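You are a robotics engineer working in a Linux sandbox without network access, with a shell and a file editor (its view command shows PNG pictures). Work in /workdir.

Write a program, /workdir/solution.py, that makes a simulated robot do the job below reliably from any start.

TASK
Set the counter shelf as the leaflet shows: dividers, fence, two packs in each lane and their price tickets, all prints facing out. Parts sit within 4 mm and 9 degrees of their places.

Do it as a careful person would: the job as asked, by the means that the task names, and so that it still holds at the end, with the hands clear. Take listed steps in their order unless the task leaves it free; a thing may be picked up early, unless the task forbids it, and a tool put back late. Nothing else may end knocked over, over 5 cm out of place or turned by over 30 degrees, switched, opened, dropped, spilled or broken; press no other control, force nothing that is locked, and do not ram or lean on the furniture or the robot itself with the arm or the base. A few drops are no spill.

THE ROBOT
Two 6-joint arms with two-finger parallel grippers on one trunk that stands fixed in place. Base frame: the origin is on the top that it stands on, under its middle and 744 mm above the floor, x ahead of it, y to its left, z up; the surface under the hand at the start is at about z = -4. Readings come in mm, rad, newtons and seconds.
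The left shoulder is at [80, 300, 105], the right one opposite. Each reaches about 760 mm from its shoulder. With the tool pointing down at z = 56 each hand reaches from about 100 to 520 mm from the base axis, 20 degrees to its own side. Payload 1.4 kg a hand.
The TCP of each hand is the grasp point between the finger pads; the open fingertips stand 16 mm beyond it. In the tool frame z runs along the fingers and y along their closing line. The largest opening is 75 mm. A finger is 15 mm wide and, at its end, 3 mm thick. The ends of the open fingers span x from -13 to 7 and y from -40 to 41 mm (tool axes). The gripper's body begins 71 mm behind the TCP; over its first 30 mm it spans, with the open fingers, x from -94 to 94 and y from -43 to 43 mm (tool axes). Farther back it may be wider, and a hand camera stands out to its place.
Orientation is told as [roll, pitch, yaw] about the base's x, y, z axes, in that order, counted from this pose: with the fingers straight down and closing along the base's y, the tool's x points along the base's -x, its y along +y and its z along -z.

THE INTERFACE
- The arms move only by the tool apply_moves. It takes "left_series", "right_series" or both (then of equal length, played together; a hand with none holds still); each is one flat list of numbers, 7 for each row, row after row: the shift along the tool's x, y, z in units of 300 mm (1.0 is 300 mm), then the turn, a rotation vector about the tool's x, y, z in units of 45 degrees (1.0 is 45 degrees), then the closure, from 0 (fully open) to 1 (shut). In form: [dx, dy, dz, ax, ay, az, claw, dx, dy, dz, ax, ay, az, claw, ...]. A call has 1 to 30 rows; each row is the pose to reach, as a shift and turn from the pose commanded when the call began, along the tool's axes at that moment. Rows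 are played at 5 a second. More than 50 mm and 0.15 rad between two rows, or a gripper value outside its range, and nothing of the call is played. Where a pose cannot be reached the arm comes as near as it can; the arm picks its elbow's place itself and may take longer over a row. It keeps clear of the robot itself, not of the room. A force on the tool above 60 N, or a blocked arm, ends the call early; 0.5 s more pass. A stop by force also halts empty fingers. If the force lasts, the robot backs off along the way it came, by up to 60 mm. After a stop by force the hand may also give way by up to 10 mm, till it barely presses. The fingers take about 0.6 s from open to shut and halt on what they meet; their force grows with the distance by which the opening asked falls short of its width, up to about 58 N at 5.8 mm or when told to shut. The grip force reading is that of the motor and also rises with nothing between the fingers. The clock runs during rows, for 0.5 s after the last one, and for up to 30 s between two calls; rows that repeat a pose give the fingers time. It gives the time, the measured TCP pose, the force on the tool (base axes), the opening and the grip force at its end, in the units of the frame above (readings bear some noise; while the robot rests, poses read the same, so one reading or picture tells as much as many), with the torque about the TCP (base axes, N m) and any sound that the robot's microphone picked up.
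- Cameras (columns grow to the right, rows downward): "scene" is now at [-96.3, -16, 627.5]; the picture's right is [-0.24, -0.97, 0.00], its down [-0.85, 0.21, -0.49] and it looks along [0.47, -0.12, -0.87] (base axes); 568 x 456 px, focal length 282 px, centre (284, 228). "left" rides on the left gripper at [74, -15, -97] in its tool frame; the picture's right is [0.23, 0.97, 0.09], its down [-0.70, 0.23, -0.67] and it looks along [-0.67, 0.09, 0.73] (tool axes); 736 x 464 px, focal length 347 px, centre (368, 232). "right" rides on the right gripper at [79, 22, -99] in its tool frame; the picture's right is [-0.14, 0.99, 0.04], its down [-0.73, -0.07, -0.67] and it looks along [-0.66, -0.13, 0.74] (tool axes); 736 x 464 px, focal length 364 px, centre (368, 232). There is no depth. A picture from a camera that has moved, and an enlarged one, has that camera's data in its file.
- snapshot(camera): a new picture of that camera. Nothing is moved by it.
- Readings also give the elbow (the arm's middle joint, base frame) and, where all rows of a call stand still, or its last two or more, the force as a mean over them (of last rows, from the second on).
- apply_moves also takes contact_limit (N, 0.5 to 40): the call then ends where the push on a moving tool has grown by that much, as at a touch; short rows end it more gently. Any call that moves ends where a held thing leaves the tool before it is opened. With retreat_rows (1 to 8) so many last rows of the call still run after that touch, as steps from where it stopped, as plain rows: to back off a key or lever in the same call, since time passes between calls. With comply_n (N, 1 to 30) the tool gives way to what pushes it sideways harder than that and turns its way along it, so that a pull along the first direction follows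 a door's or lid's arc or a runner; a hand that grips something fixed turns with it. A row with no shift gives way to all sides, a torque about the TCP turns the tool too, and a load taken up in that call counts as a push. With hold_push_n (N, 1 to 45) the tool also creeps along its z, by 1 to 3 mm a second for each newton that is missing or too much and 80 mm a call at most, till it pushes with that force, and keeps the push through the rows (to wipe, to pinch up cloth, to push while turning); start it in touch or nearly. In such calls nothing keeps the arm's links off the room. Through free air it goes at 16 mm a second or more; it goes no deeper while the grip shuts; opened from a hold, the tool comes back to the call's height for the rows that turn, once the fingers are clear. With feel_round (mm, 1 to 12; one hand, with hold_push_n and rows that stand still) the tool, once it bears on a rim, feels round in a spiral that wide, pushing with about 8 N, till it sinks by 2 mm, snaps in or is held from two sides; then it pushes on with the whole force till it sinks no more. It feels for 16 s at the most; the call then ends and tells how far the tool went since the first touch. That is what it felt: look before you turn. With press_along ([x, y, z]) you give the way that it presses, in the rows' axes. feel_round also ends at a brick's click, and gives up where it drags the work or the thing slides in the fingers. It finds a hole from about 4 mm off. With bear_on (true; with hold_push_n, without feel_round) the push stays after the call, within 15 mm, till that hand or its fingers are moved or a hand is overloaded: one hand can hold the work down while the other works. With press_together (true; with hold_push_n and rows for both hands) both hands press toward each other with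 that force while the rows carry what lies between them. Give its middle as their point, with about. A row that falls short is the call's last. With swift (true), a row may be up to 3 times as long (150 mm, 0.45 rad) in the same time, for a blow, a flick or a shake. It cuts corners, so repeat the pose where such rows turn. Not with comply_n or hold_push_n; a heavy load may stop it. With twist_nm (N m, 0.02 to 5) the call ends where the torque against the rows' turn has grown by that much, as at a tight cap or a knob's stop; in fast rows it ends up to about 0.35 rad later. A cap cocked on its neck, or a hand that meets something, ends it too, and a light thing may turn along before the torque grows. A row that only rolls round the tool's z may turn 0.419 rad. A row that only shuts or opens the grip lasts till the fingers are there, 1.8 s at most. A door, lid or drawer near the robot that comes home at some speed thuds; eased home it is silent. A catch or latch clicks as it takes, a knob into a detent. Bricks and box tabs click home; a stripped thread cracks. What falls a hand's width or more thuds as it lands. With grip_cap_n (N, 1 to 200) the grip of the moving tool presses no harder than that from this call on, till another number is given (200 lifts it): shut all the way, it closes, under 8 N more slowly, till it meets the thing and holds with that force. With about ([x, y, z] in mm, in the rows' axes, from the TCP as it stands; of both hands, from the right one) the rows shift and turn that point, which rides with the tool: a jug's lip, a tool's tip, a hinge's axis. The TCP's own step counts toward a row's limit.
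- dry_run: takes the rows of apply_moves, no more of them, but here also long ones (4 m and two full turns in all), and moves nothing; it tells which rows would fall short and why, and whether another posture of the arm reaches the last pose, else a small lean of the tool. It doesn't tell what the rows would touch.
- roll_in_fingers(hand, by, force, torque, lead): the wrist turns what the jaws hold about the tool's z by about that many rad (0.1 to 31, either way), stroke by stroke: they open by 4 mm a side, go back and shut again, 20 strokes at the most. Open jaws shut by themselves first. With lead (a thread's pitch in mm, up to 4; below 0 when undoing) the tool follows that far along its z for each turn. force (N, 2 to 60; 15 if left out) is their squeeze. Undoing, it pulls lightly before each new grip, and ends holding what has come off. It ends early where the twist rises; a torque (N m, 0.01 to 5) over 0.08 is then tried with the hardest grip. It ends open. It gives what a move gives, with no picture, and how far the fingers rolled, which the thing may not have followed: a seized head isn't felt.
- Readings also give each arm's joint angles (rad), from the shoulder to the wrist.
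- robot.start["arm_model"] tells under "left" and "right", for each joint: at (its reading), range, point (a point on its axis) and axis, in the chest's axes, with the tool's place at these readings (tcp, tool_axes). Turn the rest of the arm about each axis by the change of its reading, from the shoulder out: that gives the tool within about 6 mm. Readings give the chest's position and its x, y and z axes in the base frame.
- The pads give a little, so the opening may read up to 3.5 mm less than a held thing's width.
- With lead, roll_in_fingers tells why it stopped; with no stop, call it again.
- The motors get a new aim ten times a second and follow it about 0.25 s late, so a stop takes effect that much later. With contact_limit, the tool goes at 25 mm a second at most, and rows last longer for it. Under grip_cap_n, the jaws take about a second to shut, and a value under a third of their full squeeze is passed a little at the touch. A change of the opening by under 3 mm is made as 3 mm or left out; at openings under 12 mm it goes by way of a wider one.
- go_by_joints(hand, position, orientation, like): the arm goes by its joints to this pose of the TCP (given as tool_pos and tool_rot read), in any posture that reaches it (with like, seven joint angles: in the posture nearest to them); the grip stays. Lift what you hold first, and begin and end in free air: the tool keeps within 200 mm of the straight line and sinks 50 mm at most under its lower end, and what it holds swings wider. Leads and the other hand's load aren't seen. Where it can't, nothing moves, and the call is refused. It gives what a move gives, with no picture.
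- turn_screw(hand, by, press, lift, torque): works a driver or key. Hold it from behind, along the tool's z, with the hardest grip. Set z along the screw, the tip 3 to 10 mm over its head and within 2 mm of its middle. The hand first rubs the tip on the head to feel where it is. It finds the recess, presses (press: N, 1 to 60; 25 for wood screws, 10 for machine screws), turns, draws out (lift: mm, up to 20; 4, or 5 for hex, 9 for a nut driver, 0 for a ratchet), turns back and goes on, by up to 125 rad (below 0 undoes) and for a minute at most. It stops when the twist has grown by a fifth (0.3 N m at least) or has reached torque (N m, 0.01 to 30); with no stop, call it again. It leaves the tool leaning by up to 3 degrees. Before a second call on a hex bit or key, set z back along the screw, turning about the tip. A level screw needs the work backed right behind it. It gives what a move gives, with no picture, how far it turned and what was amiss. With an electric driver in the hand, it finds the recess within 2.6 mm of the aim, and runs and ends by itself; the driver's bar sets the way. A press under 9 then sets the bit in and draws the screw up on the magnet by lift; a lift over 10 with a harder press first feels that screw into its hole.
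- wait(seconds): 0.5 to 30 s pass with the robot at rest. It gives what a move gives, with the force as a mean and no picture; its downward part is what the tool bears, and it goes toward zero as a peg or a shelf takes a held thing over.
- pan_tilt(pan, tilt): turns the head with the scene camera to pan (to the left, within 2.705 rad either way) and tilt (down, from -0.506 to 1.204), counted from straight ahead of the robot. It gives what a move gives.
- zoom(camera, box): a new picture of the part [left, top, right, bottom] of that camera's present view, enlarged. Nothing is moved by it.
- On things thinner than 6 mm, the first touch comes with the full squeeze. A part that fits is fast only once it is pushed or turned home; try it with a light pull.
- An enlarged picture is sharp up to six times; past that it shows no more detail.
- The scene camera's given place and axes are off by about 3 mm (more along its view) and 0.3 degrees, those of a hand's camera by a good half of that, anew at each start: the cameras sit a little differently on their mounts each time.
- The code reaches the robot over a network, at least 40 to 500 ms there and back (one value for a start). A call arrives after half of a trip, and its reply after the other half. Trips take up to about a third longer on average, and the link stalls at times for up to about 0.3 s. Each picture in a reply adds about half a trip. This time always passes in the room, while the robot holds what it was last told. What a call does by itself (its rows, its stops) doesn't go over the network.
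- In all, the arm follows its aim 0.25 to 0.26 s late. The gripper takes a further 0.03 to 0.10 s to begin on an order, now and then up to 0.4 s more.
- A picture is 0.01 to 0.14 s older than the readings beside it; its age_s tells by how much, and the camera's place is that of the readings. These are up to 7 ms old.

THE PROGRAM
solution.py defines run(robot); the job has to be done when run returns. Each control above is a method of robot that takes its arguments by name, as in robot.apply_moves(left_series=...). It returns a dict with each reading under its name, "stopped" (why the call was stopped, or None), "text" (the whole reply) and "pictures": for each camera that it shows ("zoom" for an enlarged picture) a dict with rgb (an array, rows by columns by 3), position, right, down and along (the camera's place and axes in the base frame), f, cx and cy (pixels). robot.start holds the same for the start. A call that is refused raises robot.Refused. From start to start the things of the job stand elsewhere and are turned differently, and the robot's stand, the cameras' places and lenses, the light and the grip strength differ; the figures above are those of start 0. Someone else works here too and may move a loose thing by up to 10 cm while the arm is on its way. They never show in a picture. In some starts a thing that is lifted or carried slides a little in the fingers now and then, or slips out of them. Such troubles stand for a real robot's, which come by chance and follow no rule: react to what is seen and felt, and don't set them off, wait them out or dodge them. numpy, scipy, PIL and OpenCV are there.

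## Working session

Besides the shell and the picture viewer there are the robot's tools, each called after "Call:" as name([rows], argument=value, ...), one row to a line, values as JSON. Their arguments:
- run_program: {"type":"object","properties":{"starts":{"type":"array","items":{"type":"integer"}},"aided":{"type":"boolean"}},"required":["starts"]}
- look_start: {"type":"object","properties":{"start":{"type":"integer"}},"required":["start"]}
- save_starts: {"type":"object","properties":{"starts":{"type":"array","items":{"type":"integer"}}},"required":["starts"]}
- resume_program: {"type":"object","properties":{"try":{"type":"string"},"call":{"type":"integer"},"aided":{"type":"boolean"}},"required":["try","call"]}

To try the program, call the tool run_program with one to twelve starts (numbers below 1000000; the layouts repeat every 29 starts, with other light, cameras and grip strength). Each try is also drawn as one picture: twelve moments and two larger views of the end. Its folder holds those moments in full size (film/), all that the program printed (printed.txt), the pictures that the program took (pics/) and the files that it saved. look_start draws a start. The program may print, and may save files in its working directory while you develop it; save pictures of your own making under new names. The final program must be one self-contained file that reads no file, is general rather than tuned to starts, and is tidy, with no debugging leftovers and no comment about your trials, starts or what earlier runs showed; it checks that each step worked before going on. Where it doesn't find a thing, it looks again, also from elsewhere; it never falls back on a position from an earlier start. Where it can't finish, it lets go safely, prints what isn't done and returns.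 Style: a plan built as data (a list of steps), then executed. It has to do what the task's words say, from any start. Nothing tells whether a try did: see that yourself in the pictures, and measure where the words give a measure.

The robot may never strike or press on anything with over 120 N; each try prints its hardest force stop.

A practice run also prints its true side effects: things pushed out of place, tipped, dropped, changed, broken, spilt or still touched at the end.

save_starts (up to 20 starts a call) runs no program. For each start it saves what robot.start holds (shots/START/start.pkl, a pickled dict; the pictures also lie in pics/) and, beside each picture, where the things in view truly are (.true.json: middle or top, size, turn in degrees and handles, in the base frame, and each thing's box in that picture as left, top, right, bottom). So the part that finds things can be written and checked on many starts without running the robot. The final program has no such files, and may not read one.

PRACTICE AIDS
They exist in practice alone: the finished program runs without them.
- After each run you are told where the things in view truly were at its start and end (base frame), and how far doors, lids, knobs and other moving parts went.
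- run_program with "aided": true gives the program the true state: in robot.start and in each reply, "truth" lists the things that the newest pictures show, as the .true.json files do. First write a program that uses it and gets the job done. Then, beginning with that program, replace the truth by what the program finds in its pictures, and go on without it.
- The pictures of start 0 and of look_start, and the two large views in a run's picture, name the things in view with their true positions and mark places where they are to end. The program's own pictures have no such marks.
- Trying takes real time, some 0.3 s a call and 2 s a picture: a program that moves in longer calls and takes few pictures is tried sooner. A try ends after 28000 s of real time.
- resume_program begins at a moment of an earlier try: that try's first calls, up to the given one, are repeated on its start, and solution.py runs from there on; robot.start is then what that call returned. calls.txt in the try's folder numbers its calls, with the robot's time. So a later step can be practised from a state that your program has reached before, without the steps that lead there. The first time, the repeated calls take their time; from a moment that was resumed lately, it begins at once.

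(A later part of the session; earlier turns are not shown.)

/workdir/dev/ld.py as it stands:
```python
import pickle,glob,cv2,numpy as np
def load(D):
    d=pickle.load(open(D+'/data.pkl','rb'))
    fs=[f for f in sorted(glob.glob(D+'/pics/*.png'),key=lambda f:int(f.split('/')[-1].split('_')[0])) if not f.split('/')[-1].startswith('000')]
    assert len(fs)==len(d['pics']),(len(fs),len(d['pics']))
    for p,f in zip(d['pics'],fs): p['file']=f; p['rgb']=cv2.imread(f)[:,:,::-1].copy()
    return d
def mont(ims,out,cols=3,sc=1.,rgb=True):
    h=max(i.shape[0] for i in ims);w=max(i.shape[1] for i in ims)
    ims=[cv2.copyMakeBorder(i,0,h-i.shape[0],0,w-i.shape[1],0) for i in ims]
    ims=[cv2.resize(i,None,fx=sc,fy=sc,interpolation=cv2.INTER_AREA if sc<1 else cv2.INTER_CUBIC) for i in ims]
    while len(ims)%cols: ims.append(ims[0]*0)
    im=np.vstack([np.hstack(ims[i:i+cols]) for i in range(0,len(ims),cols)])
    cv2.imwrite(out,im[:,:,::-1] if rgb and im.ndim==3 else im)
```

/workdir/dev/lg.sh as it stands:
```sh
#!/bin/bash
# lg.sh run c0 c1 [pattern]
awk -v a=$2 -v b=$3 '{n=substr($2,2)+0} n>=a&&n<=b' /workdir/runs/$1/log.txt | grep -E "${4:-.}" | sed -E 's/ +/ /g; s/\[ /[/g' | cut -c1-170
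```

```bash
cd /workdir && dev/lg.sh 043_start62 214 334 'hold|glide|part|open|PRINT' | head -110; cat src/50_arm.py
```

```text
 86 c218 open 22.0 22.2 0.1
 89 c220 glide 5 off [-0. -0.5 -0.3] trim [0. 0. 0.]
 93 c222 glide 7 off [-0.7 0.2 -0.1] trim [0. 0.1 0.1]
 95 c224 open 0 3.6 34.7
 99 c225 glide 7 off [-0.1 0.8 -0.1] trim [0.2 0.1 0. ]
 105 c232 part [True, None] [-0.1 0. -0. -0. -0.1 0. ]
 105 c232 hold divider [-0.2 0. -0.2 -0. -0.3 0. ] foot [21.7 17.2 52.8 -4.1 -4. 0.1] ERR [-1.3 1. -0.6] t5 F [-5.9, 5.3, -2.9]
 110 c233 glide 8 off [-0.3 0.5 -0.2] trim [0.3 -0.1 0. ]
 110 c235 part [True, None] [-0.1 0.1 -0.2 -0. 6.8 0. ]
 110 c235 hold divider [-0.2 0.1 -0.4 -0. 6.7 0. ] foot [-6.1 0.3 37.8 -2.1 5.3 -0. ] ERR [-1.3 3.3 0.4] t2 F [-4.5, 5.1, -2.4]
 114 c236 glide 4 off [1.2 -0.2 -0.5] trim [0.3 -0.3 0. ]
 114 c238 part [True, None] [-0.1 0.1 -0.3 0. 6.9 0. ]
 114 c238 hold divider [-0.2 0.1 -0.4 0. 6.7 0. ] foot [0. 0.6 36.8 0.2 0.2 0.1] ERR [-1.1 3.5 -0.5] t6 F [-0.2, 0.3, -0.7]
 118 c239 glide 4 off [-0. 0.6 0.7] trim [-0.1 -0.2 0.1]
 121 c240 glide 5 off [-0.9 -0.5 -0.9] trim [-0.1 -0.2 0.1]
 124 c241 glide 4 off [-0.6 0.3 0.3] trim [-0.1 -0.2 0.1]
 128 c242 glide 5 off [-1.9 0. 8.2] trim [-0.1 -0.2 0.1]
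 128 c244 part [None, None] [-0.1 0.1 -0.3 -0. 6.9 0. ]
 128 c244 hold divider [-0.2 0.1 -0.4 -0. 6.7 0. ] foot [-1.2 -0.5 8.1 -0.6 -0.2 -0.2] ERR [-0.9 3.8 -0.1] t7 F [-1.7, 3.1, 1.9]
 132 c245 glide 8 off [0.4 0.5 -1.3] trim [-0.1 -0.2 0.1]
 132 c247 part [True, None] [-0.1 0.2 -0.3 0. 6.9 0. ]
 132 c247 hold divider [-0.2 0.2 -0.4 0. 6.7 0. ] foot [-0.5 -0.5 36.4 0. 0.2 0. ] ERR [-1.1 3.1 0.1] t6 F [-0.8, 1.1, 0.3]
 136 c248 glide 4 off [-0.1 -0.2 1.4] trim [-0.2 -0.4 0.3]
 139 c249 glide 5 off [-2. -0.4 -0.6] trim [-0.2 -0.4 0.3]
 142 c250 glide 4 off [-1.7 0.2 -0.5] trim [-0.2 -0.4 0.3]
 146 c251 glide 4 off [-1.5 -0.1 8.1] trim [-0.2 -0.4 0.3]
 146 c253 part [None, None] [-0.1 0.1 -0.3 0. 6.9 0. ]
 146 c253 hold divider [-0.2 0.1 -0.4 0. 6.7 0. ] foot [-1.5 -0.5 7.8 -0.5 -0.2 -0.2] ERR [-0.8 3.2 -0.3] t7 F [-1.4, 2.8, 3.7]
 150 c254 glide 8 off [-1.4 -0.2 -1.4] trim [-0.2 -0.4 0.3]
 150 c256 part [None, None] [-0.1 0.1 -0.3 0. 6.9 0. ]
 150 c256 hold divider [-0.2 0.1 -0.4 0. 6.7 0. ] foot [-1.8 1.4 35.8 0.2 0.2 -0.2] ERR [-0.3 3.3 0.5] t6 F [-0.5, 0.4, -1.1]
 154 c257 glide 1 off [-1.3 0.3 1.1] trim [0.4 -0.3 0.4]
 154 c259 part [True, None] [-0.1 0.1 -0.3 0. 6.9 0. ]
 154 c259 hold divider [-0.2 0.1 -0.4 0. 6.7 0. ] foot [-1.2 0.6 38.8 -0.1 0. -0.1] ERR [-0.9 2.7 -0.5] t6 F [-0.4, -0.3, 0.2]
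 158 c260 glide 5 off [-0. -1.2 2.2] trim [1. -0.4 0.3]
 161 c261 glide 5 off [-0.4 -1.2 -0.6] trim [1. -0.4 0.3]
 164 c262 glide 4 off [0.9 -0.6 0.9] trim [1. -0.4 0.3]
 168 c263 glide 5 off [0.5 -1.1 8.5] trim [1. -0.4 0.3]
 168 c265 part [None, None] [-0.1 0.1 -0.3 0. 6.9 0. ]
 168 c265 hold divider [-0.2 0.1 -0.4 0. 6.7 0. ] foot [1. -0.3 7.9 -0.9 -0.5 -0.1] ERR [-0.6 2.8 -0.2] t7 F [-0.7, 0.9, 2.9]
 172 c266 glide 8 off [1.1 -0.9 2.2] trim [1. -0.4 0.3]
 172 c268 part [True, None] [-0. 0.2 -0.3 0. 6.8 0. ]
 172 c268 hold divider [-0.2 0.2 -0.4 0. 6.7 0. ] foot [1.4 -1.3 39.9 -0.2 -0.3 0.2] ERR [-0.9 3.4 0.6] t7 F [0.7, -0.8, 0.3]
 176 c269 glide 1 off [0.7 0.1 2.1] trim [0.6 -0.1 -0. ]
 176 c271 part [True, None] [-0. 0.2 -0.3 0. 6.8 0. ]
 176 c271 hold divider [-0.2 0.2 -0.4 0. 6.7 0. ] foot [0.8 -1.3 39.9 -0.2 -0.1 0.1] ERR [-0.9 2.9 -0.3] t7 F [2.5, -3.2, 0.8]
 180 c272 glide 5 off [0.4 -0.8 1.2] trim [0.4 -0.1 -0.3]
 183 c273 glide 5 off [2. -0.6 -1.8] trim [0.4 -0.1 -0.3]
 186 c274 glide 4 off [3.2 -2.4 3. ] trim [0.4 -0.1 -0.3]
 190 c275 glide 6 off [3.5 -2.1 11.9] trim [0.4 -0.1 -0.3]
 190 c277 part [None, None] [-0. 0.2 -0.3 0. 6.8 0. ]
 190 c277 hold divider [-0.2 0.2 -0.4 0. 6.7 0. ] foot [4.5 -4.3 11.3 -1.3 -1.3 0.1] ERR [-0.5 2.8 0.1] t8 F [0.8, 1.2, 5.1]
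 194 c278 glide 7 off [-0.6 -0.2 -1.4] trim [0.4 -0.1 -0.3]
 194 c280 part [True, None] [-0.1 0.2 -0.3 0. 6.8 0. ]
 194 c280 hold divider [-0.2 0.2 -0.5 0. 6.7 0. ] foot [1.7 -0.6 36.5 0. -0. -0.1] ERR [-0.3 2.9 0.3] t7 F [-2.7, 2.3, -1.5]
 198 c281 glide 4 off [0.7 0.1 -0.5] trim [0.6 -0.1 -0.1]
 201 c282 glide 4 off [-0.6 -0.3 -1.5] trim [0.6 -0.1 -0.1]
 204 c283 glide 4 off [1. 0.5 0. ] trim [0.6 -0.1 -0.1]
 208 c284 glide 4 off [-1.1 -0.8 8.3] trim [0.6 -0.1 -0.1]
 208 c286 part [None, None] [-0.1 0.2 -0.3 0. 6.8 0. ]
 208 c286 hold divider [-0.2 0.2 -0.5 0. 6.7 0. ] foot [1.8 -0.4 8.2 -0.8 -0.5 -0. ] ERR [-0.8 3.9 -0. ] t7 F [-3.6, 1.6, 1.4]
 212 c287 glide 8 off [0.8 0.9 -3. ] trim [0.6 -0.1 -0.1]
 212 c289 part [None, None] [-0.1 0.2 -0.3 0. 6.8 0. ]
 212 c289 hold divider [-0.2 0.2 -0.5 0. 6.7 0. ] foot [-1.4 1.1 33.8 0.4 0.3 0. ] ERR [-0.7 3.8 0.6] t6 F [-0.9, 0.5, -1.6]
 216 c290 glide 2 off [-0.7 1.2 -1.6] trim [0.3 -0.4 0.4]
 216 c292 part [None, None] [-0.1 0.2 -0.3 0. 6.8 0. ]
 216 c292 hold divider [-0.2 0.2 -0.5 0. 6.7 0. ] foot [-3.2 0.6 36.6 0.2 0.4 -0. ] ERR [-1. 2.5 -0.7] t6 F [-2.1, 1.0, -1.0]
 219 c293 glide 1 off [-0.3 -0.4 0.2] trim [0.5 -0.8 0.6]
 219 c295 part [None, None] [-0.1 0.1 -0.3 0. 6.8 0. ]
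 219 c295 hold divider [-0.2 0.1 -0.5 0. 6.7 0. ] foot [-2.1 -0.6 38.1 0. 0.2 -0.1] ERR [-1.2 3.5 -0.1] t7 F [-2.5, 2.3, -2.9]
 223 c296 glide 4 off [0.3 -0.8 0.3] trim [0.6 -0.7 0.6]
 226 c297 glide 5 off [0. -0.4 3.1] trim [0.6 -0.7 0.6]
 230 c298 glide 6 off [-0.2 -0.2 -0.4] trim [0.6 -0.7 0.6]
 233 c299 glide 4 off [0.3 -1.2 8.8] trim [0.6 -0.7 0.6]
 233 c301 part [None, None] [-0.1 0.1 -0.3 0. 6.8 0. ]
 233 c301 hold divider [-0.2 0.1 -0.5 0. 6.6 0. ] foot [-2.2 -0.5 7.5 -0.6 -0.5 -0.2] ERR [-0.8 2.9 -0.6] t7 F [2.1, -1.9, 5.2]
 233 c301 PRINT Setback: the divider doesn't go into its place.
 238 c302 glide 13 off [0.4 -0.7 0. ] trim [0.6 -0.7 0.6]
 242 c306 part [True, True] [-0.7 0. -0.4 0. 0.1 0.1]
 242 c306 hold divider [-0.8 0. -0.6 0. -0.1 0.1] foot [-173. 44.3 230.2 -41.6 -19.8 -55.8] ERR [-1.5 1.4 0.2] t44 F [2.5, -1.1, 3.8]
 246 c311 part [True, None] [0.7 -0.3 0.7 0. 1.5 0.1]
 246 c311 hold divider [1.5 -0.3 1.1 0. 1.4 -0. ] foot [17.5 13.1 51.8 -4.5 -2. -0. ] ERR [-1. -1.5 5.3] t5 F [0.7, 0.5, 1.1]
 251 c312 glide 7 off [0.8 -0.9 1.1] trim [0.6 -0.7 0.6]
 251 c314 part [True, None] [0.8 -0.3 0.6 0. 1.5 0.1]
 251 c314 hold divider [1.5 -0.3 1. 0. 1.4 -0. ] foot [1.4 -2.6 38.9 -2.6 -2. -0. ] ERR [-0.8 -1.9 4.6] t3 F [0.1, 1.1, -0.7]
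 255 c315 glide 3 off [0.2 -1.2 0.6] trim [0.4 -0.5 0.5]
 255 c317 part [True, None] [0.8 -0.3 0.7 0.1 1.5 0.1]
 255 c317 hold divider [1.5 -0.4 1. 0.1 1.4 -0. ] foot [0.9 -1.9 38.2 -2.5 -2.2 -0.1] ERR [-1.2 -1.3 4.8] t3 F [-4.9, 5.2, -4.3]
 258 c318 glide 3 off [1.4 -1.6 1.9] trim [0.3 0. 0.4]
 258 c320 part [True, None] [0.8 -0.3 0.7 0.1 1.5 0.1]
 258 c320 hold divider [1.5 -0.4 1.1 0.1 1.4 -0. ] foot [1.4 -1.9 39.6 -2.5 -2.5 -0.1] ERR [-1.2 -1.8 5.3] t3 F [3.7, -3.5, 2.0]
 262 c321 glide 3 off [0.2 -1.3 -0.5] trim [-0.3 0.8 0.2]
 262 c323 part [True, None] [0.8 -0.3 0.7 0.1 1.6 0.1]
 262 c323 hold divider [1.5 -0.4 1.1 0.1 1.4 -0. ] foot [0.9 -1.7 37.5 -2.5 -2.2 -0.1] ERR [-1. -1.4 5.2] t3 F [-1.1, 2.0, -1.0]
 266 c324 glide 4 off [0.4 0. 0.3] trim [-0.4 1.4 0.2]
 269 c325 glide 5 off [1. 0.9 1.6] trim [-0.4 1.4 0.2]
 273 c326 glide 5 off [-0.1 0.4 0.2] trim [-0.4 1.4 0.2]
 276 c327 glide 4 off [-0.4 0.3 5.2] trim [-0.4 1.4 0.2]
 279 c328 glide 4 off [-0.6 0.6 8.3] trim [-0.4 1.4 0.2]
 279 c330 part [None, None] [0.8 -0.3 0.6 0.1 1.6 0.1]
 279 c330 hold divider [1.5 -0.4 1. 0.1 1.4 -0. ] foot [-0. -0.6 5.4 -1. -0.6 -0. ] ERR [-1.6 -2.3 4.2] t1 F [-1.4, 1.8, 3.7]
 281 c331 open 22.0 21.6 0.1
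 286 c332 glide 14 off [-0.8 1.1 -1.5] trim [-0.4 1.4 0. ]


# ---------------------------------------------------------------------------
# An arm, and where it truly is
# ---------------------------------------------------------------------------

# Expected errors: joint zeros (6), sag of shoulder and elbow (2), place (3), lean (2) and scale of the stand.
# Then shifts and turns: of the camera on its bracket, of the tool as it is just now, and of a held part.
ERROR_SPREAD = np.repeat([0.03, 0.006, 7.0, 0.004, 0.008, 1.3, 0.003, 1.8, 0.005, 0], [6, 2, 3, 2, 1, 3, 3, 3, 3, 6])
BRACKET, PASSING, SLIDE = slice(14, 20), slice(20, 26), slice(26, 32)
# How a part may have shifted and turned between the fingers, in the tool's axes.
SLIDING = np.r_[np.zeros(26), 1.0, 0.3, 1.0, 0.003, 0.02, 0.003]
# Where else to look for it: how far it may have dropped and swung.
SLIDE_DROPS, SLIDE_SWINGS = (0, 5, 11), (0, -0.12, 0.12, -0.24, 0.24)


def nudge(change):
    return pose(change[:3], rot_of(change[3:]))


class Arm:
    """Maps between postures as read and poses in the world, and learns that map from pictures (a Kalman filter)."""

    def __init__(self, hand, mount, is_allowed):
        self.hand, self.mount, self.base = hand, mount, ARM_BASE[hand]
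        self.is_allowed = is_allowed  # tells whether the robot lets an arm take a posture
        self.q = self.opening = self.grip_force = None
        self.part = self.grasp = None  # what the hand holds, and its pose in the tool's frame when it was taken
        self.forget()

    def forget(self):
        self.errors, self.covariance, self.sightings = 0 * ERROR_SPREAD, np.diag(ERROR_SPREAD ** 2), 0

    def arrive(self, q):
        """The farther the arm has gone, the less is left of the tool's passing error."""
        kept = np.ones_like(self.errors)
        kept[PASSING] = 0.96 * math.exp(-way_length([q if self.q is None else self.q, q]) / 600)
        self.q, self.errors = q, kept * self.errors
        self.covariance = np.outer(kept, kept) * self.covariance + np.diag((1 - kept ** 2) * ERROR_SPREAD ** 2)

    def hold(self, part, grasp=None):
        self.part, self.grasp = part, grasp
        self.errors[SLIDE] = self.covariance[SLIDE] = self.covariance[:, SLIDE] = 0
        self.covariance += np.diag(0.8 * SLIDING) ** 2

    @staticmethod
    def bend(q, errors):
        upper, fore = math.sin(q[1]), math.sin(q[1] + q[2] - FOREARM_BEND)
        return errors[:6] + (0, errors[6] * (upper + 0.7 * fore), errors[7] * fore, 0, 0, 0)

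    def tool(self, q=None, errors=None):
        q, errors = self.q if q is None else q, self.errors if errors is None else errors
        tool, lean, passing = forward(self.hand, q + self.bend(q, errors)), rot_of((*errors[11:13], 0)), errors[PASSING]
        position = self.base + errors[8:11] + passing[:3] + (1 + errors[13]) * lean @ (tool[:3, 3] - self.base)
        return pose(position, rot_of(passing[3:]) @ lean @ tool[:3, :3])

    def camera(self, q=None, errors=None):
        return self.tool(q, errors) @ self.mount @ nudge((self.errors if errors is None else errors)[BRACKET])

    def held(self, errors=None):
        """The held part's pose in the tool's frame."""
        return nudge((self.errors if errors is None else errors)[SLIDE]) @ self.grasp

    def load(self):
        return self.part.body(self.held()) if self.part else Boxes()

    def reach(self, tool, margin=0.0):
        """The posture that brings the tool to this pose, or None."""
        errors, passing, lean = self.errors, self.errors[PASSING], rot_of((*self.errors[11:13], 0))
        position = self.base + lean.T @ (tool[:3, 3] - self.base - errors[8:11] - passing[:3]) / (1 + errors[13])
        bent = posture(self.hand, pose(position, lean.T @ rot_of(-passing[3:]) @ tool[:3, :3]), -0.2)
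        if bent is None:
            return None
        q = bent - self.bend(bent - errors[:6], errors)
        return q if min((np.minimum(q, bent) - Q_LOW).min(), (Q_HIGH - np.maximum(q, bent)).min()) >= margin else None

    def reach_leaning(self, tool, pivot, most, margin=0.03):
        """As reach, but the tool may lean outward about the pivot, by as little as will do."""
        across = unit(np.cross(tool[:3, 3] - self.base, UP))
        for lean in np.arange(0, most + 1e-6, 0.025):
            q = self.reach(pose(pivot, rot_of(lean * across)) @ pose(-pivot) @ tool, margin)
            if q is not None:
                return q
        return None

    def rates(self, seems, pivot):
        """How a pose that depends on the errors shifts, and turns about the pivot, with each of them."""
        undo, steps = inverse(seems(self.errors)), np.maximum(0.01 * ERROR_SPREAD, 1e-4)
        moves = np.array([seems(self.errors + step) @ undo for step in np.diag(steps)])
        return np.hstack([moves[:, :3] @ (*pivot, 1) - pivot, moves[:, (2, 0, 1), (1, 2, 0)]]).T / steps

    def doubt(self, q):
        """The variance of the TCP's place in this posture, as the hand's camera would judge it."""
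        rates = self.rates(lambda errors: self.camera(q, errors), self.tool(q)[:3, 3])[:3]
        return np.trace(rates @ self.covariance @ rates.T)

    def learn(self, view, shape, scale, seems, noise, blockers):
        """Learn from a shape whose pose in the view is seems(errors). Returns the fit."""
        tcp = self.tool()[:3, 3]
        rates = self.rates(seems, tcp)
        gain = self.covariance @ rates.T
        spread = rates @ gain + np.diag(np.repeat([noise, noise / 350], 3) ** 2)
        loose = np.vstack([np.linalg.cholesky(spread), np.zeros(6)])
        fit = Fit([view], shape, seems(self.errors), scale, loose, tcp, blockers)
        if fit.search(5000 if self.sightings < 4 else 800).verdict:
            information = fit.information[:6, :6]
            self.errors = self.errors + gain @ np.linalg.solve(spread, fit.change[:6])
            learnt = gain @ information @ np.linalg.solve(np.eye(6) + spread @ information, gain.T)
            self.covariance = self.covariance - (learnt + learnt.T) / 2
        return fit

    def locate(self, view, scenery, noise):
        """Learn from how the hand's view shows scenery whose places are known this well. Returns the verdict."""
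        fit = self.learn(view, scenery, 1.0, lambda errors: view.at @ inverse(self.camera(None, errors)), noise,
                         self.load().placed(self.tool()).grown(2.5))
        view.move_to(self.camera())
        verdict = fit.verdict if fit.seen > 150 else None
        self.sightings += bool(verdict)
        return verdict

    def watch_part(self, hand_view, scene_view, blockers):
        """Learn from how the views show the held part, which now and then slides far. Returns their verdicts."""
        def in_scene(errors):
            return self.tool(None, errors) @ self.held(errors)

        def in_hand(errors):
            return hand_view.at @ inverse(self.camera(None, errors)) @ in_scene(errors)

        errors, covariance, outcomes = self.errors, self.covariance, []
        down = -self.tool()[2, :3] * (1, 0, 1)
        for slid, drop, swing in ((False, 0, 0), *itertools.product([True], SLIDE_DROPS, SLIDE_SWINGS)):
            self.errors, self.covariance = errors.copy(), covariance + np.diag((2.5 if slid else 0.3) * SLIDING) ** 2
            self.errors[SLIDE] += (*drop * down, 0, swing, 0)
            fits = [self.learn(view, self.part.shape, self.part.scale, seems, noise, blockers)
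                    for view, seems, noise in ((hand_view, in_hand, 0.3), (scene_view, in_scene, 0.6))]
            shown = sum(fit.support * fit.seen for fit in fits)
            support = (shown + 10 - 6 * slid) / (sum(fit.seen for fit in fits) + 20)
            rarity = 0.02 * slid + 0.002 * np.linalg.norm((self.errors - errors)[SLIDE] / SLIDING[SLIDE])
            if not slid or shown > outcomes[0][1] + 4:
                outcomes.append((support - rarity, shown, self.errors, self.covariance, fits))
        *_, self.errors, self.covariance, fits = max(outcomes, key=lambda each: each[0])
        return [fit.verdict for fit in fits]
```

```bash
cd /workdir && dev/lg.sh 043_start62 225 244 | head -30; ls runs/043_start62/pics | sed -n 1,3p; ls runs/043_start62/pics | wc -l; cat dev/m.py; cat src/30_vision.py
```

```text
 99 c225 glide 7 off [-0.1 0.8 -0.1] trim [0.2 0.1 0. ]
 105 c230 locate l True s0.84/1015 [-3.1 -0. -2.3 0.2 0.4 -0.4]
 105 c232 locate l True s0.84/1014 [-0.9 -0.1 -0.5 0.1 0.2 -0.1]
 105 c232 shelf l True #14 s0.90/613 [-0.6 -0. -0.3 0. 0.1 -0.1]
 105 c232 part [True, None] [-0.1 0. -0. -0. -0.1 0. ]
 105 c232 hold divider [-0.2 0. -0.2 -0. -0.3 0. ] foot [21.7 17.2 52.8 -4.1 -4. 0.1] ERR [-1.3 1. -0.6] t5 F [-5.9, 5.3, -2.9]
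 110 c233 glide 8 off [-0.3 0.5 -0.2] trim [0.3 -0.1 0. ]
 110 c235 locate l True s0.82/903 [0.3 0.4 0.3 0.1 -0. 0.1]
 110 c235 shelf l True #15 s0.91/559 [0.2 0.4 0.3 0. 0. 0. ]
 110 c235 part [True, None] [-0.1 0.1 -0.2 -0. 6.8 0. ]
 110 c235 hold divider [-0.2 0.1 -0.4 -0. 6.7 0. ] foot [-6.1 0.3 37.8 -2.1 5.3 -0. ] ERR [-1.3 3.3 0.4] t2 F [-4.5, 5.1, -2.4]
 114 c236 glide 4 off [1.2 -0.2 -0.5] trim [0.3 -0.3 0. ]
 114 c238 locate l True s0.82/959 [1.1 -0.6 0.6 -0.3 -0.2 0.1]
 114 c238 shelf l True #16 s0.88/580 [0.9 -0.6 0.4 -0.1 -0.1 0. ]
 114 c238 part [True, None] [-0.1 0.1 -0.3 0. 6.9 0. ]
 114 c238 hold divider [-0.2 0.1 -0.4 0. 6.7 0. ] foot [0. 0.6 36.8 0.2 0.2 0.1] ERR [-1.1 3.5 -0.5] t6 F [-0.2, 0.3, -0.7]
 118 c239 glide 4 off [-0. 0.6 0.7] trim [-0.1 -0.2 0.1]
 121 c240 glide 5 off [-0.9 -0.5 -0.9] trim [-0.1 -0.2 0.1]
 124 c241 glide 4 off [-0.6 0.3 0.3] trim [-0.1 -0.2 0.1]
 128 c242 glide 5 off [-1.9 0. 8.2] trim [-0.1 -0.2 0.1]
 128 c244 locate l True s0.80/710 [-0.6 -0. -1.1 0.2 0. -0.1]
 128 c244 shelf l True #17 s0.88/465 [-0.4 0.1 -0.5 0.1 0. -0.1]
 128 c244 part [None, None] [-0.1 0.1 -0.3 -0. 6.9 0. ]
 128 c244 hold divider [-0.2 0.1 -0.4 -0. 6.7 0. ] foot [-1.2 -0.5 8.1 -0.6 -0.2 -0.2] ERR [-0.9 3.8 -0.1] t7 F [-1.7, 3.1, 1.9]
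000_left.json
000_left.png
000_right.json
1438
import sys,glob; sys.path.insert(0,'/workdir/dev')
from ld import *
D=glob.glob('/workdir/runs/'+sys.argv[1])[0]; cols=int(sys.argv[2]); sc=float(sys.argv[3]); fs=[]
for n in sys.argv[4:]:
    if '_start' in n: D=glob.glob('/workdir/runs/'+n)[0]
    else: fs+=sorted(glob.glob(f'{D}/f{int(n):03d}*.jpg' if n.isdigit() else f'{D}/{n}'))
ims=[cv2.imread(f) for f in fs]
for i,f in zip(ims,fs): cv2.putText(i,f.split('start')[-1],(4,18),0,.6,(0,0,255),2)
mont(ims,'/workdir/v/a.png',cols,sc,False)


# ---------------------------------------------------------------------------
# Pictures, and fitting shapes to their edges
# ---------------------------------------------------------------------------

DIRECTIONS = 12


def camera_pose(picture):
    axes = np.column_stack([picture["right"], picture["down"], picture["along"]])
    return pose(picture["position"], Rotation.from_matrix(axes).as_matrix())


class View:
    """A picture with its camera, and the parts of the robot that stand in its way."""

    def __init__(self, picture, at=None, blockers=Boxes()):
        self.at = camera_pose(picture) if at is None else at
        self.rgb = np.ascontiguousarray(picture["rgb"], dtype=np.uint8)
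        self.f = float(picture["f"])
        self.centre = np.array([picture["cx"], picture["cy"]]) - 0.5
        self.size = np.array(self.rgb.shape[1::-1])
        self.blockers = blockers
        self.white = np.full(3, 150.0)

    @property
    def eye(self):
        return self.at[:3, 3]

    def move_to(self, at):
        self.at, self.blockers = at, self.blockers.placed(at @ inverse(self.at))

    def local(self, points):
        return (points - self.eye) @ self.at[:3, :3]

    def pixels(self, points):
        local = self.local(np.asarray(points, float))
        return self.centre + self.f * local[..., :2] / np.maximum(local[..., 2:], 1.0)

    def shows(self, points, border=0):
        pixels = self.pixels(points)
        inside = np.all((pixels >= border) & (pixels <= self.size - 1 - border), axis=-1)
        return inside & (self.local(points)[..., 2] > 20)

    def sees(self, points, blockers=Boxes(), border=0):
        return self.shows(points, border) & ~(self.blockers + blockers).hide(self.eye, points).any(axis=1)

    def flow(self, points):
        """How each point's pixel changes as the point moves: N x 2 x 3."""
        local = self.local(points)
        axes = self.at[:3, :3].T
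        slope = (local[:, :2] / local[:, 2:])[:, :, None]
        return (axes[None, :2] - slope * axes[2]) * (self.f / local[:, 2])[:, None, None]

    def rays(self, pixels):
        flat = (np.asarray(pixels, float) - self.centre) / self.f
        return np.concatenate([flat, np.ones_like(flat[..., :1])], axis=-1) @ self.at[:3, :3].T

    def at_height(self, pixels, z):
        rays = self.rays(pixels)
        return self.eye + rays * (z - self.eye[2]) / rays[..., 2:]

    def sample(self, pixels):
        """The picture's colours at a 2-d array of pixel places."""
        return cv2.remap(self.rgb, pixels.astype(np.float32), None, cv2.INTER_LINEAR,
                         borderMode=cv2.BORDER_REPLICATE).astype(np.float32)

    def balance(self, points):
        """Take the colour seen at most of these points as white."""
        if len(points) > 20:
            self.white = np.median(self.sample(self.pixels(points)[None])[0], axis=0) + 1

    def tint(self, points):
        """Hue (degrees, -60 to 300), saturation and brightness at these points."""
        if not len(points):
            return np.zeros((3, 0))
        pixels = self.pixels(points).reshape(len(points), -1, 2)
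        rgb = sum(self.sample(pixels + 0.5 * corner[1:]) for corner in SIGNS[:4]) / (4 * self.white)
        hue, saturation, brightness = cv2.split(cv2.cvtColor(rgb.astype(np.float32), cv2.COLOR_RGB2HSV))
        return np.reshape([(hue + 60) % 360 - 60, saturation, brightness], (3, *points.shape[:-1]))

    @cached_property
    def edge_maps(self):
        """For each edge direction, each pixel's distance (quarter pixels) from an edge that runs so."""
        xx = yy = xy = 0
        for channel in cv2.split(self.rgb):
            smooth = np.log(cv2.GaussianBlur(channel.astype(np.float32), (0, 0), 1.0) + 25)
            dx, dy = cv2.Sobel(smooth, cv2.CV_32F, 1, 0), cv2.Sobel(smooth, cv2.CV_32F, 0, 1)
            xx, yy, xy = xx + dx * dx, yy + dy * dy, xy + dx * dy
        angle, strength = 0.5 * np.arctan2(2 * xy, xx - yy), np.sqrt((xx + yy) / 3) * 1000
        floor = max(60.0, 2.2 * float(np.median(strength[::3, ::3])))
        rows, columns = np.nonzero(cv2.Canny((strength * np.cos(angle)).astype(np.int16),
                                             (strength * np.sin(angle)).astype(np.int16),
                                             floor, 1.5 * floor, L2gradient=True))
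        maps = np.ones((DIRECTIONS, *angle.shape), np.uint8)
        for k, layer in enumerate(maps):
            layer[rows, columns] = np.cos(2 * (angle[rows, columns] - k * math.pi / DIRECTIONS)) < 0.8
            layer[:] = np.minimum(4 * cv2.distanceTransform(layer, cv2.DIST_L2, 3).clip(0, 64) + 0.5, 255)
        return maps

    def nearness(self, pixels, tangents, reach):
        """How near (0 to 1) each pixel is to an edge along its tangent; 0 outside the picture."""
        kind = np.rint(np.arctan2(tangents[..., 0], -tangents[..., 1]) * DIRECTIONS / math.pi).astype(int)
        index = np.rint(pixels).astype(int)
        column, row = np.clip(index[..., 0], 0, self.size[0] - 1), np.clip(index[..., 1], 0, self.size[1] - 1)
        near = np.maximum(0.0, 1 - (self.edge_maps[kind % DIRECTIONS, row, column] / (4.0 * reach)) ** 2)
        return near * (column == index[..., 0]) * (row == index[..., 1])

    def edge_offsets(self, points, directions, bright, reach):
        """Across each edge point: the normal, and the offset and clarity of the nearest clear edge."""
        flow = self.flow(points)
        tangents = unit(np.einsum("nij,nj->ni", flow, directions))
        normals = tangents[:, ::-1] * [1, -1]
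        side = np.sign(np.einsum("ni,nij,nj->n", normals, flow, bright))
        steps = np.arange(-2 * math.ceil(reach) - 4, 2 * math.ceil(reach) + 5) / 2
        line = self.pixels(points)[:, None] + normals[:, None] * steps[:, None]
        profile = sum(self.sample(line + tangents[:, None] * along) for along in (-2, -1, 0, 1, 2)) / 5
        slope = ndimage.gaussian_filter1d(profile, 1.4, axis=1, order=1, mode="nearest") * 2
        slope /= profile.mean(axis=(1, 2), keepdims=True) + 25
        strength = np.where(side[:, None] == 0, np.sqrt((slope ** 2).mean(axis=2)),
                            slope.mean(axis=2) * side[:, None])
        middle, before, after = strength[:, 3:-3], strength[:, 2:-4], strength[:, 4:-2]
        peak = (middle > before) & (middle >= after) & (middle > 0.008)
        merit = peak * middle / (np.abs(middle) + 0.03) * np.exp(-(steps[3:-3] / reach) ** 2)
        rows, best = np.arange(len(points)), merit.argmax(axis=1)
        a, b, c = before[rows, best], middle[rows, best], after[rows, best]
        offsets = steps[3:-3][best] + 0.25 * (a - c) / np.minimum(a - 2 * b + c, -1e-9)
        found = merit[rows, best] > 0
        clarity = found * b * b / (b * b + 0.018 ** 2)
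        return np.einsum("ni,nij->nj", normals, flow), offsets * found, clarity


def freedom(shift=(0, 0, 0), turn=(0, 0, 0), size=0.0, axes=np.eye(3)):
    """The expected errors of a pose, as columns of (shift, turn, growth)."""
    columns = np.zeros((7, 7))
    columns[:3, :3], columns[3:6, 3:6], columns[6, 6] = axes * shift, axes * turn, size
    return columns[:, columns.any(axis=0)]


def point_motion(points, pivot):
    """How points move with a shift, a turn and a growth about the pivot: N x 3 x 7."""
    arm = points - pivot
    out = np.zeros((len(points), 3, 7))
    out[:, :, :3] = np.eye(3)
    out[:, :, 3:6] = np.cross(np.eye(3), arm[:, None]).transpose(0, 2, 1)
    out[:, :, 6] = arm
    return out


class Fit:
    """The pose of a shape that best explains the edges in some views.

    It may differ from the guess by a mix of the columns of `loose`, about `pivot`.
    """

    def __init__(self, views, shape, guess, scale, loose, pivot=None, blockers=Boxes()):
        self.views, self.shape, self.blockers = views, shape, blockers
        self.guess, self.guessed_scale, self.loose = guess, scale, loose
        self.pivot = guess[:3, 3] if pivot is None else pivot
        self.mix = np.zeros(loose.shape[1])
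        self.information = np.zeros((7, 7))
        self.support = self.seen = 0.0

    @property
    def change(self):
        return self.loose @ self.mix

    @property
    def merit(self):
        """The support, less something for how far the fit has strayed."""
        return self.support - (0.002 + 0.3 / max(self.seen, 12)) * self.mix @ self.mix

    @property
    def verdict(self):
        """Whether the views show the shape; None if too little of it is in sight."""
        return self.support > (0.3 if self.shape.faint else 0.4) if self.seen >= 25 else None

    @property
    def scale(self):
        return self.guessed_scale * (1 + self.change[6])

    @property
    def at(self):
        change = self.change
        turn = rot_of(change[3:6])
        arm = (1 + change[6]) * turn @ (self.guess[:3, 3] - self.pivot)
        return pose(self.pivot + change[:3] + arm, turn @ self.guess[:3, :3])

    def edges(self, view):
        rows = self.shape.in_sight(view, self.at, self.scale, self.blockers)
        return rows[:, :3], rows[:, 3:6], rows[:, 6:9], rows[:, 14]

    def refine(self, reaches=(4, 3, 2, 2)):
        for reach in reaches:
            table = [np.zeros((0, 10))]
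            for view in self.views:
                points, directions, bright, trust = self.edges(view)
                if len(points):
                    across, offsets, clarity = view.edge_offsets(points, directions, bright, reach)
                    slopes = np.einsum("ni,nij->nj", across, point_motion(points, self.pivot + self.change[:3]))
                    trust = trust / (1 + np.sum((across * SHAPE_NOISE / EDGE_NOISE) ** 2, axis=1))
                    table.append(np.column_stack([slopes, offsets, clarity, trust]))
            table = np.vstack(table)
            slopes, (offsets, clarity, trust) = table[:, :7], table[:, 7:].T
            rates, step = slopes @ self.loose, np.zeros_like(self.mix)
            for width in (0.6 * reach, 0.4 * reach, 0.3 * reach):
                weights = trust * clarity / (1 + ((offsets - rates @ step) / width) ** 2) ** 2
                step = np.linalg.solve(rates.T @ (rates * weights[:, None]) + np.eye(len(step)),
                                       rates.T @ (weights * offsets) - self.mix)
            self.mix = self.mix + step
            self.information = slopes.T @ (slopes * weights[:, None])
            self.seen = len(offsets)
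            self.support = float(np.sum(clarity * np.exp(-((offsets - rates @ step) / 1.2) ** 2))) / max(self.seen, 12)
        return self

    def search(self, tries=1500, rivals=3):
        """Find the pose from far off: breed random mixes on the edge maps, and refine the best."""
        random = np.random.default_rng(0)
        parts = []
        for view in self.views:
            points, directions, _, trust = self.edges(view)
            some = random.permutation(len(points))[:240 // len(self.views)]
            if len(some):
                flow = view.flow(points[some])
                rate = (flow @ point_motion(points[some], self.pivot) @ self.loose).reshape(2 * len(some), -1)
                parts.append((view, view.pixels(points[some]), np.einsum("nij,nj->ni", flow, directions[some]),
                              rate, np.sqrt(trust[some])))
        if not parts:
            return self
        rates, total = np.vstack([part[3] for part in parts]), sum(part[4].sum() for part in parts)
        gains, ways = np.linalg.eigh(rates.T @ rates * 2 / len(rates))
        gains = np.sqrt(np.maximum(gains, 1e-9))
        mixes = random.normal(size=(tries, len(gains))) * 1.2
        mixes[0] = 0
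        reach = max(4.0, 0.35 * gains.max())
        while True:
            merit = sum(view.nearness(pixels + (mixes @ rate.T).reshape(len(mixes), -1, 2), tangents, reach) @ weights
                        for view, pixels, tangents, rate, weights in parts) / total
            mixes = mixes[np.argsort(0.002 * (mixes ** 2).sum(axis=1) - merit)]
            done = reach <= 2.5
            mixes = mixes[apart(mixes @ ways * gains, 3.0 if done else 0.6 * reach, rivals if done else 16)]
            if done:
                break
            brood = random.normal(size=(tries // 32, *mixes.shape)) * np.minimum(0.35 * reach / gains, 0.6) @ ways.T
            mixes = np.vstack([mixes, *(mixes + brood)])
            reach = max(2.5, 0.7 * reach)
        start, results = self.mix, []
        for mix in mixes:
            self.mix = start + mix
            self.refine((3, 2))
            results.append((self.merit, self.mix))
        self.mix = max(results, key=lambda result: result[0])[1]
        return self.refine((2, 2))


def apart(points, distance, count):
    """The numbers of the first points that keep this distance from those before them."""
    left, chosen = np.arange(len(points)), []
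    while len(left) and len(chosen) < count:
        chosen.append(left[0])
        left = left[np.linalg.norm(points[left] - points[left[0]], axis=1) > distance]
    return chosen
```

```bash
cd /workdir && ls runs/043_start62/pics | grep -E "^(22[3-9]|23[0-9]|24[0-5]|30[4-9]|31[01])" | grep png | tr '\n' ' '; python dev/m.py 043_start62 2 1 pics/232_left.png pics/235_left.png pics/234_zoom.png pics/244_left.png
```

```text
227_zoom.png 228_left.png 230_left.png 233_left.png 235_left.png 240_zoom.png 243_zoom.png 244_left.png 245_zoom.png 309_zoom.png 310_left.png 
```

View /workdir/v/a.png

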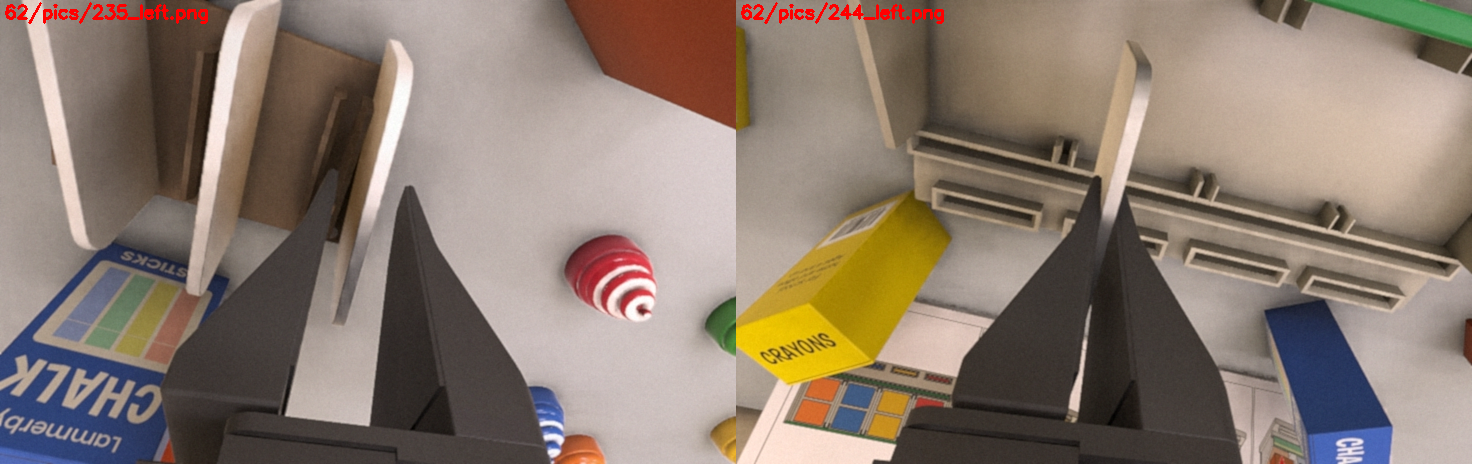

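```bash
cd /workdir && dev/lg.sh 043_start62 560 745 'hold|open|PRINT|refit' | cut -c1-150 | awk 'NR<=7 || NR>17'; head -5 runs/043_start62/calls.txt | cut -c1-200; sed -n 225,246p runs/043_start62/calls.txt | cut -c1-100; ls runs/043_start62/pics | head -12
```

```text
 603 c560 refit divider True #97 s0.64/110 [0.2 0.2 0. -0. -0. -0.1] front 0.0 False ERR [-0.6 2.5 0.2] t0
 604 c561 open 0 3.6 35.2
 613 c569 hold divider [-0.2 0. -1.6 -0. -0.2 0. ] foot [19.4 15.9 51.8 -0.7 -0.8 -0.3] ERR [-0.4 0.9 -0.6] t1 F [-3.1, 3.3, -1.1]
 618 c572 hold divider [-0.4 0. -1.5 -0. 6.7 0. ] foot [-3.7 -0.2 37.1 0. 6.8 0.1] ERR [-0.1 2.2 -0.4] t0 F [1.5, -1.0, 1.5]
 622 c575 hold divider [-0.4 0. -1.5 -0. 6.7 0. ] foot [-0.9 -0.3 37.3 -0.1 -0.1 0. ] ERR [-0.2 2.4 -1. ] t7 F [-1.4, 0.5, -1.4]
 635 c581 hold divider [-0.4 0. -1.5 -0. 6.7 0. ] foot [1.1 -0.4 6.2 -0.3 -0.7 -0.2] ERR [-0.3 2.6 -2. ] t7 F [0.2, 0.3, 3.5]
 640 c584 hold divider [-0.4 0. -1.5 -0. 6.7 0. ] foot [-0.2 -1. 37.3 -0.1 0. -0. ] ERR [-0.9 2.6 -1. ] t7 F [0.1, -0.1, 0.0]
 722 c629 hold divider [-0.4 0. -1.5 -0. 6.7 0. ] foot [-1.5 0.5 38.5 -0.1 -0.2 0.2] ERR [-0.4 2. -0.8] t7 F [-2.4, 1.2, -1.8]
 736 c635 hold divider [-0.4 0. -1.5 -0. 6.7 0. ] foot [-0.7 -0.5 6.1 -0.4 -0.8 0.1] ERR [72.9 1. 5.9] t0 F [0.1, -0.6, 4.9]
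 736 c635 PRINT Setback: the divider doesn't go into its place.
 745 c640 hold divider [3.5 0.3 4.7 -0.1 -1. -0.1] foot [8.7 262.2 152.7 -9.5 -34.3 -5.8] ERR [-0.3 2.1 0.4] t35 F [0.2, -0.7, -1.6]
 749 c645 hold divider [-0.8 -0.1 -0.3 0.1 -0.1 0.1] foot [19. 19. 52.8 -1.3 -1.1 0.3] ERR [-0.1 0.5 -0.5] t1 F [-3.5, 3.8, -2.1]
 754 c648 hold divider [-1.5 -0.2 0.3 0.1 6.7 0.1] foot [-3.9 0.4 37.8 -0.1 6.7 0.1] ERR [-0.5 2.5 -0.6] t0 F [-0.5, -0.6, -0.1]
 758 c651 hold divider [-1.5 -0.2 0.2 0.1 6.7 0.1] foot [-1.5 -0.1 38.3 -0.1 -0.1 -0.2] ERR [0. 2.1 -1. ] t6 F [-1.1, 1.2, -1.4]
 761 c654 hold divider [-1.5 -0.2 0.2 0.1 6.7 0.1] foot [0.4 -0.6 37.7 -0.1 -0.3 -0.2] ERR [-0.5 2.2 -0.6] t7 F [1.0, -1.0, 0.0]
 775 c660 hold divider [-1.5 -0.2 0.2 0.1 6.7 0.1] foot [1.2 -1.3 5.9 -0.4 -1. -0.2] ERR [-1.2 2.7 -2.2] t8 F [-1.1, 0.0, 3.9]
 780 c663 hold divider [-1.5 -0.2 0.2 0.1 6.7 0.1] foot [0. -0.3 37.9 -0.2 -0.3 -0.1] ERR [-0.2 2.5 -0.4] t7 F [-1.0, -1.3, -1.1]
 794 c669 hold divider [-1.5 -0.2 0.2 0.1 6.7 0.1] foot [0.4 -0.6 6.4 -0.4 -0.7 -0.1] ERR [-0.4 2.4 -1.8] t7 F [-3.4, 1.5, 2.1]
 798 c672 hold divider [-1.5 -0.2 0.2 0.1 6.7 0.1] foot [-1.2 0.7 36.6 0. -0.1 -0.1] ERR [-0.2 2.6 -0.7] t7 F [-0.2, -0.7, -2.2]
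 812 c678 hold divider [-1.5 -0.2 0.2 0.1 6.7 0.1] foot [1.8 -0.8 6.5 -0.6 -0.9 -0.1] ERR [-0.6 2.1 -1.6] t8 F [-0.8, 0.7, 2.7]
 816 c681 hold divider [-1.5 -0.2 0.2 0.1 6.7 0.1] foot [-0.1 -0.4 37.8 -0.2 -0.2 0.3] ERR [-0.2 2.6 -0.5] t7 F [0.8, -0.4, 0.2]
 820 c684 hold divider [-1.5 -0.2 0.2 0.1 6.7 0.1] foot [1.1 -2. 38.7 -0.2 -0.5 0. ] ERR [0. 2.7 -0.5] t7 F [-2.4, 2.6, -2.5]
 827 c688 hold divider [-1.5 -0.2 0.2 0.1 6.7 0.1] foot [0.7 -3.1 33. -0.9 -1.2 -0.3] ERR [-0.6 2.3 -1.3] t8 F [0.7, 0.4, 7.7]
 831 c691 hold divider [-1.5 -0.2 0.2 0.1 6.7 0.1] foot [0.5 -1.8 37.4 -0.2 -0.1 -0.3] ERR [-0.7 2.1 -0.9] t7 F [0.8, -1.3, -0.9]
 834 c694 hold divider [-1.5 -0.2 0.2 0.1 6.7 0.1] foot [1.6 -0.7 39.3 -0.3 -0.3 -0.3] ERR [-0.6 2. -1. ] t7 F [-0.9, 0.7, -0.2]
 848 c700 hold divider [-1.5 -0.2 0.2 0.1 6.7 0.1] foot [3.2 -0.4 7. -0.5 -0.8 -0.1] ERR [-0.3 2.6 -1.2] t7 F [0.0, -1.0, 2.4]
 853 c703 hold divider [-1.5 -0.2 0.2 0.1 6.7 0.1] foot [-0.4 0.5 38. -0.2 -0.3 0.1] ERR [-0.4 1.9 -1.3] t7 F [1.0, -0.2, 0.6]
 856 c706 hold divider [-1.5 -0.2 0.2 0.1 6.7 0.1] foot [-1.8 1.5 37.6 -0. -0.2 0.3] ERR [-0.4 2.3 -0.7] t7 F [-0.3, 0.8, -1.2]
 859 c709 hold divider [-1.5 -0.2 0.2 0.1 6.7 0.1] foot [-1.5 0.1 37.9 -0.2 -0.2 -0.1] ERR [-0.7 2. -0.4] t7 F [-1.6, 1.5, -2.3]
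 873 c715 hold divider [-1.5 -0.2 0.2 0.1 6.7 0.1] foot [-2.4 -0.2 5.4 -0.3 -0.6 -0.1] ERR [-0. 3.1 -1.8] t7 F [0.5, -0.1, 3.4]
 875 c716 open 22.0 21.6 0.0
 880 c719 refit divider True #146 s0.52/38 [0.2 1.1 0. -0. -0. 0.3] front 0.0 [74.8 23. 42.1 -0. 0. -89.7] ERR [1.2 0.3 -7.1] t7
 927 c741 refit divider True #153 s0.28/168 [0.2 1. 0. -0. -0. 0.2] front 0.0 [75.1 23. 42.2 -0. 0.1 -89.7] ERR [1.6 0.3 -7. ] t7
 927 c741 refit divider True #154 s0.50/161 [-0.2 -0.2 -0.1 0. 0. -0. ] front 0.0 [-0.4 25.2 44.3 0.3 0.1 89.7] ERR [-0.6 2.1 2.1] t0
 927 c741 refit divider True #155 s0.77/114 [-0. -0. -0. 0. 0. 0.] front 0.0 [-73.6 23.2 42.1 -0. 0. -90. ] ERR [-0.4 -2.4 -0.1] t0
1 0.9 s go_by_joints
2 5.5 s apply_moves
3 6.3 s go_by_joints
4 10.9 s apply_moves
5 11.9 s apply_moves
225 99.1 s apply_moves
226 100.1 s apply_moves
227 100.1 s zoom
228 105.0 s apply_moves
229 105.0 s zoom
230 105.2 s snapshot
231 105.3 s zoom
232 105.5 s snapshot
233 110.1 s apply_moves
234 110.2 s zoom
235 110.3 s snapshot
236 113.9 s apply_moves
237 114.0 s zoom
238 114.1 s snapshot
239 117.8 s apply_moves
240 121.2 s apply_moves
241 124.3 s apply_moves
242 127.7 s apply_moves
243 127.8 s zoom
244 127.9 s snapshot
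245 132.2 s apply_moves
246 132.3 s zoom
000_left.json
000_left.png
000_right.json
000_right.png
000_scene.json
000_scene.png
011_zoom.json
011_zoom.png
012_zoom.json
012_zoom.png
013_zoom.json
013_zoom.png
```

```bash
cd /workdir && grep -cE "zoom|snapshot" runs/043_start62/calls.txt; ls runs/043_start62/pics/*.png | wc -l; ls runs/043_start62/pics/*.png | sed 's/.*_//' | sort | uniq -c; grep -E "zoom|snapshot|pan" runs/043_start62/calls.txt | awk '{print $4}' | sort | uniq -c; ls runs/043_start62 | grep -v jpg; cat dev/ld.py | head -40; df -h /workdir | tail -1
```

```text
716
719
    260 left.png
     94 right.png
     27 scene.png
    338 zoom.png
      1 pan_tilt
    378 snapshot
    338 zoom
calls.txt
film
film.png
log.txt
pics
printed.txt
replies.pkl
solution.py
start.pkl
truth.txt
import pickle,glob,cv2,numpy as np
def load(D):
    d=pickle.load(open(D+'/data.pkl','rb'))
    fs=[f for f in sorted(glob.glob(D+'/pics/*.png'),key=lambda f:int(f.split('/')[-1].split('_')[0])) if not f.split('/')[-1].startswith('000')]
    assert len(fs)==len(d['pics']),(len(fs),len(d['pics']))
    for p,f in zip(d['pics'],fs): p['file']=f; p['rgb']=cv2.imread(f)[:,:,::-1].copy()
    return d
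def mont(ims,out,cols=3,sc=1.,rgb=True):
    h=max(i.shape[0] for i in ims);w=max(i.shape[1] for i in ims)
    ims=[cv2.copyMakeBorder(i,0,h-i.shape[0],0,w-i.shape[1],0) for i in ims]
    ims=[cv2.resize(i,None,fx=sc,fy=sc,interpolation=cv2.INTER_AREA if sc<1 else cv2.INTER_CUBIC) for i in ims]
    while len(ims)%cols: ims.append(ims[0]*0)
    im=np.vstack([np.hstack(ims[i:i+cols]) for i in range(0,len(ims),cols)])
    cv2.imwrite(out,im[:,:,::-1] if rgb and im.ndim==3 else im)
/dev/vda        252G   22G   60G  28% /
```

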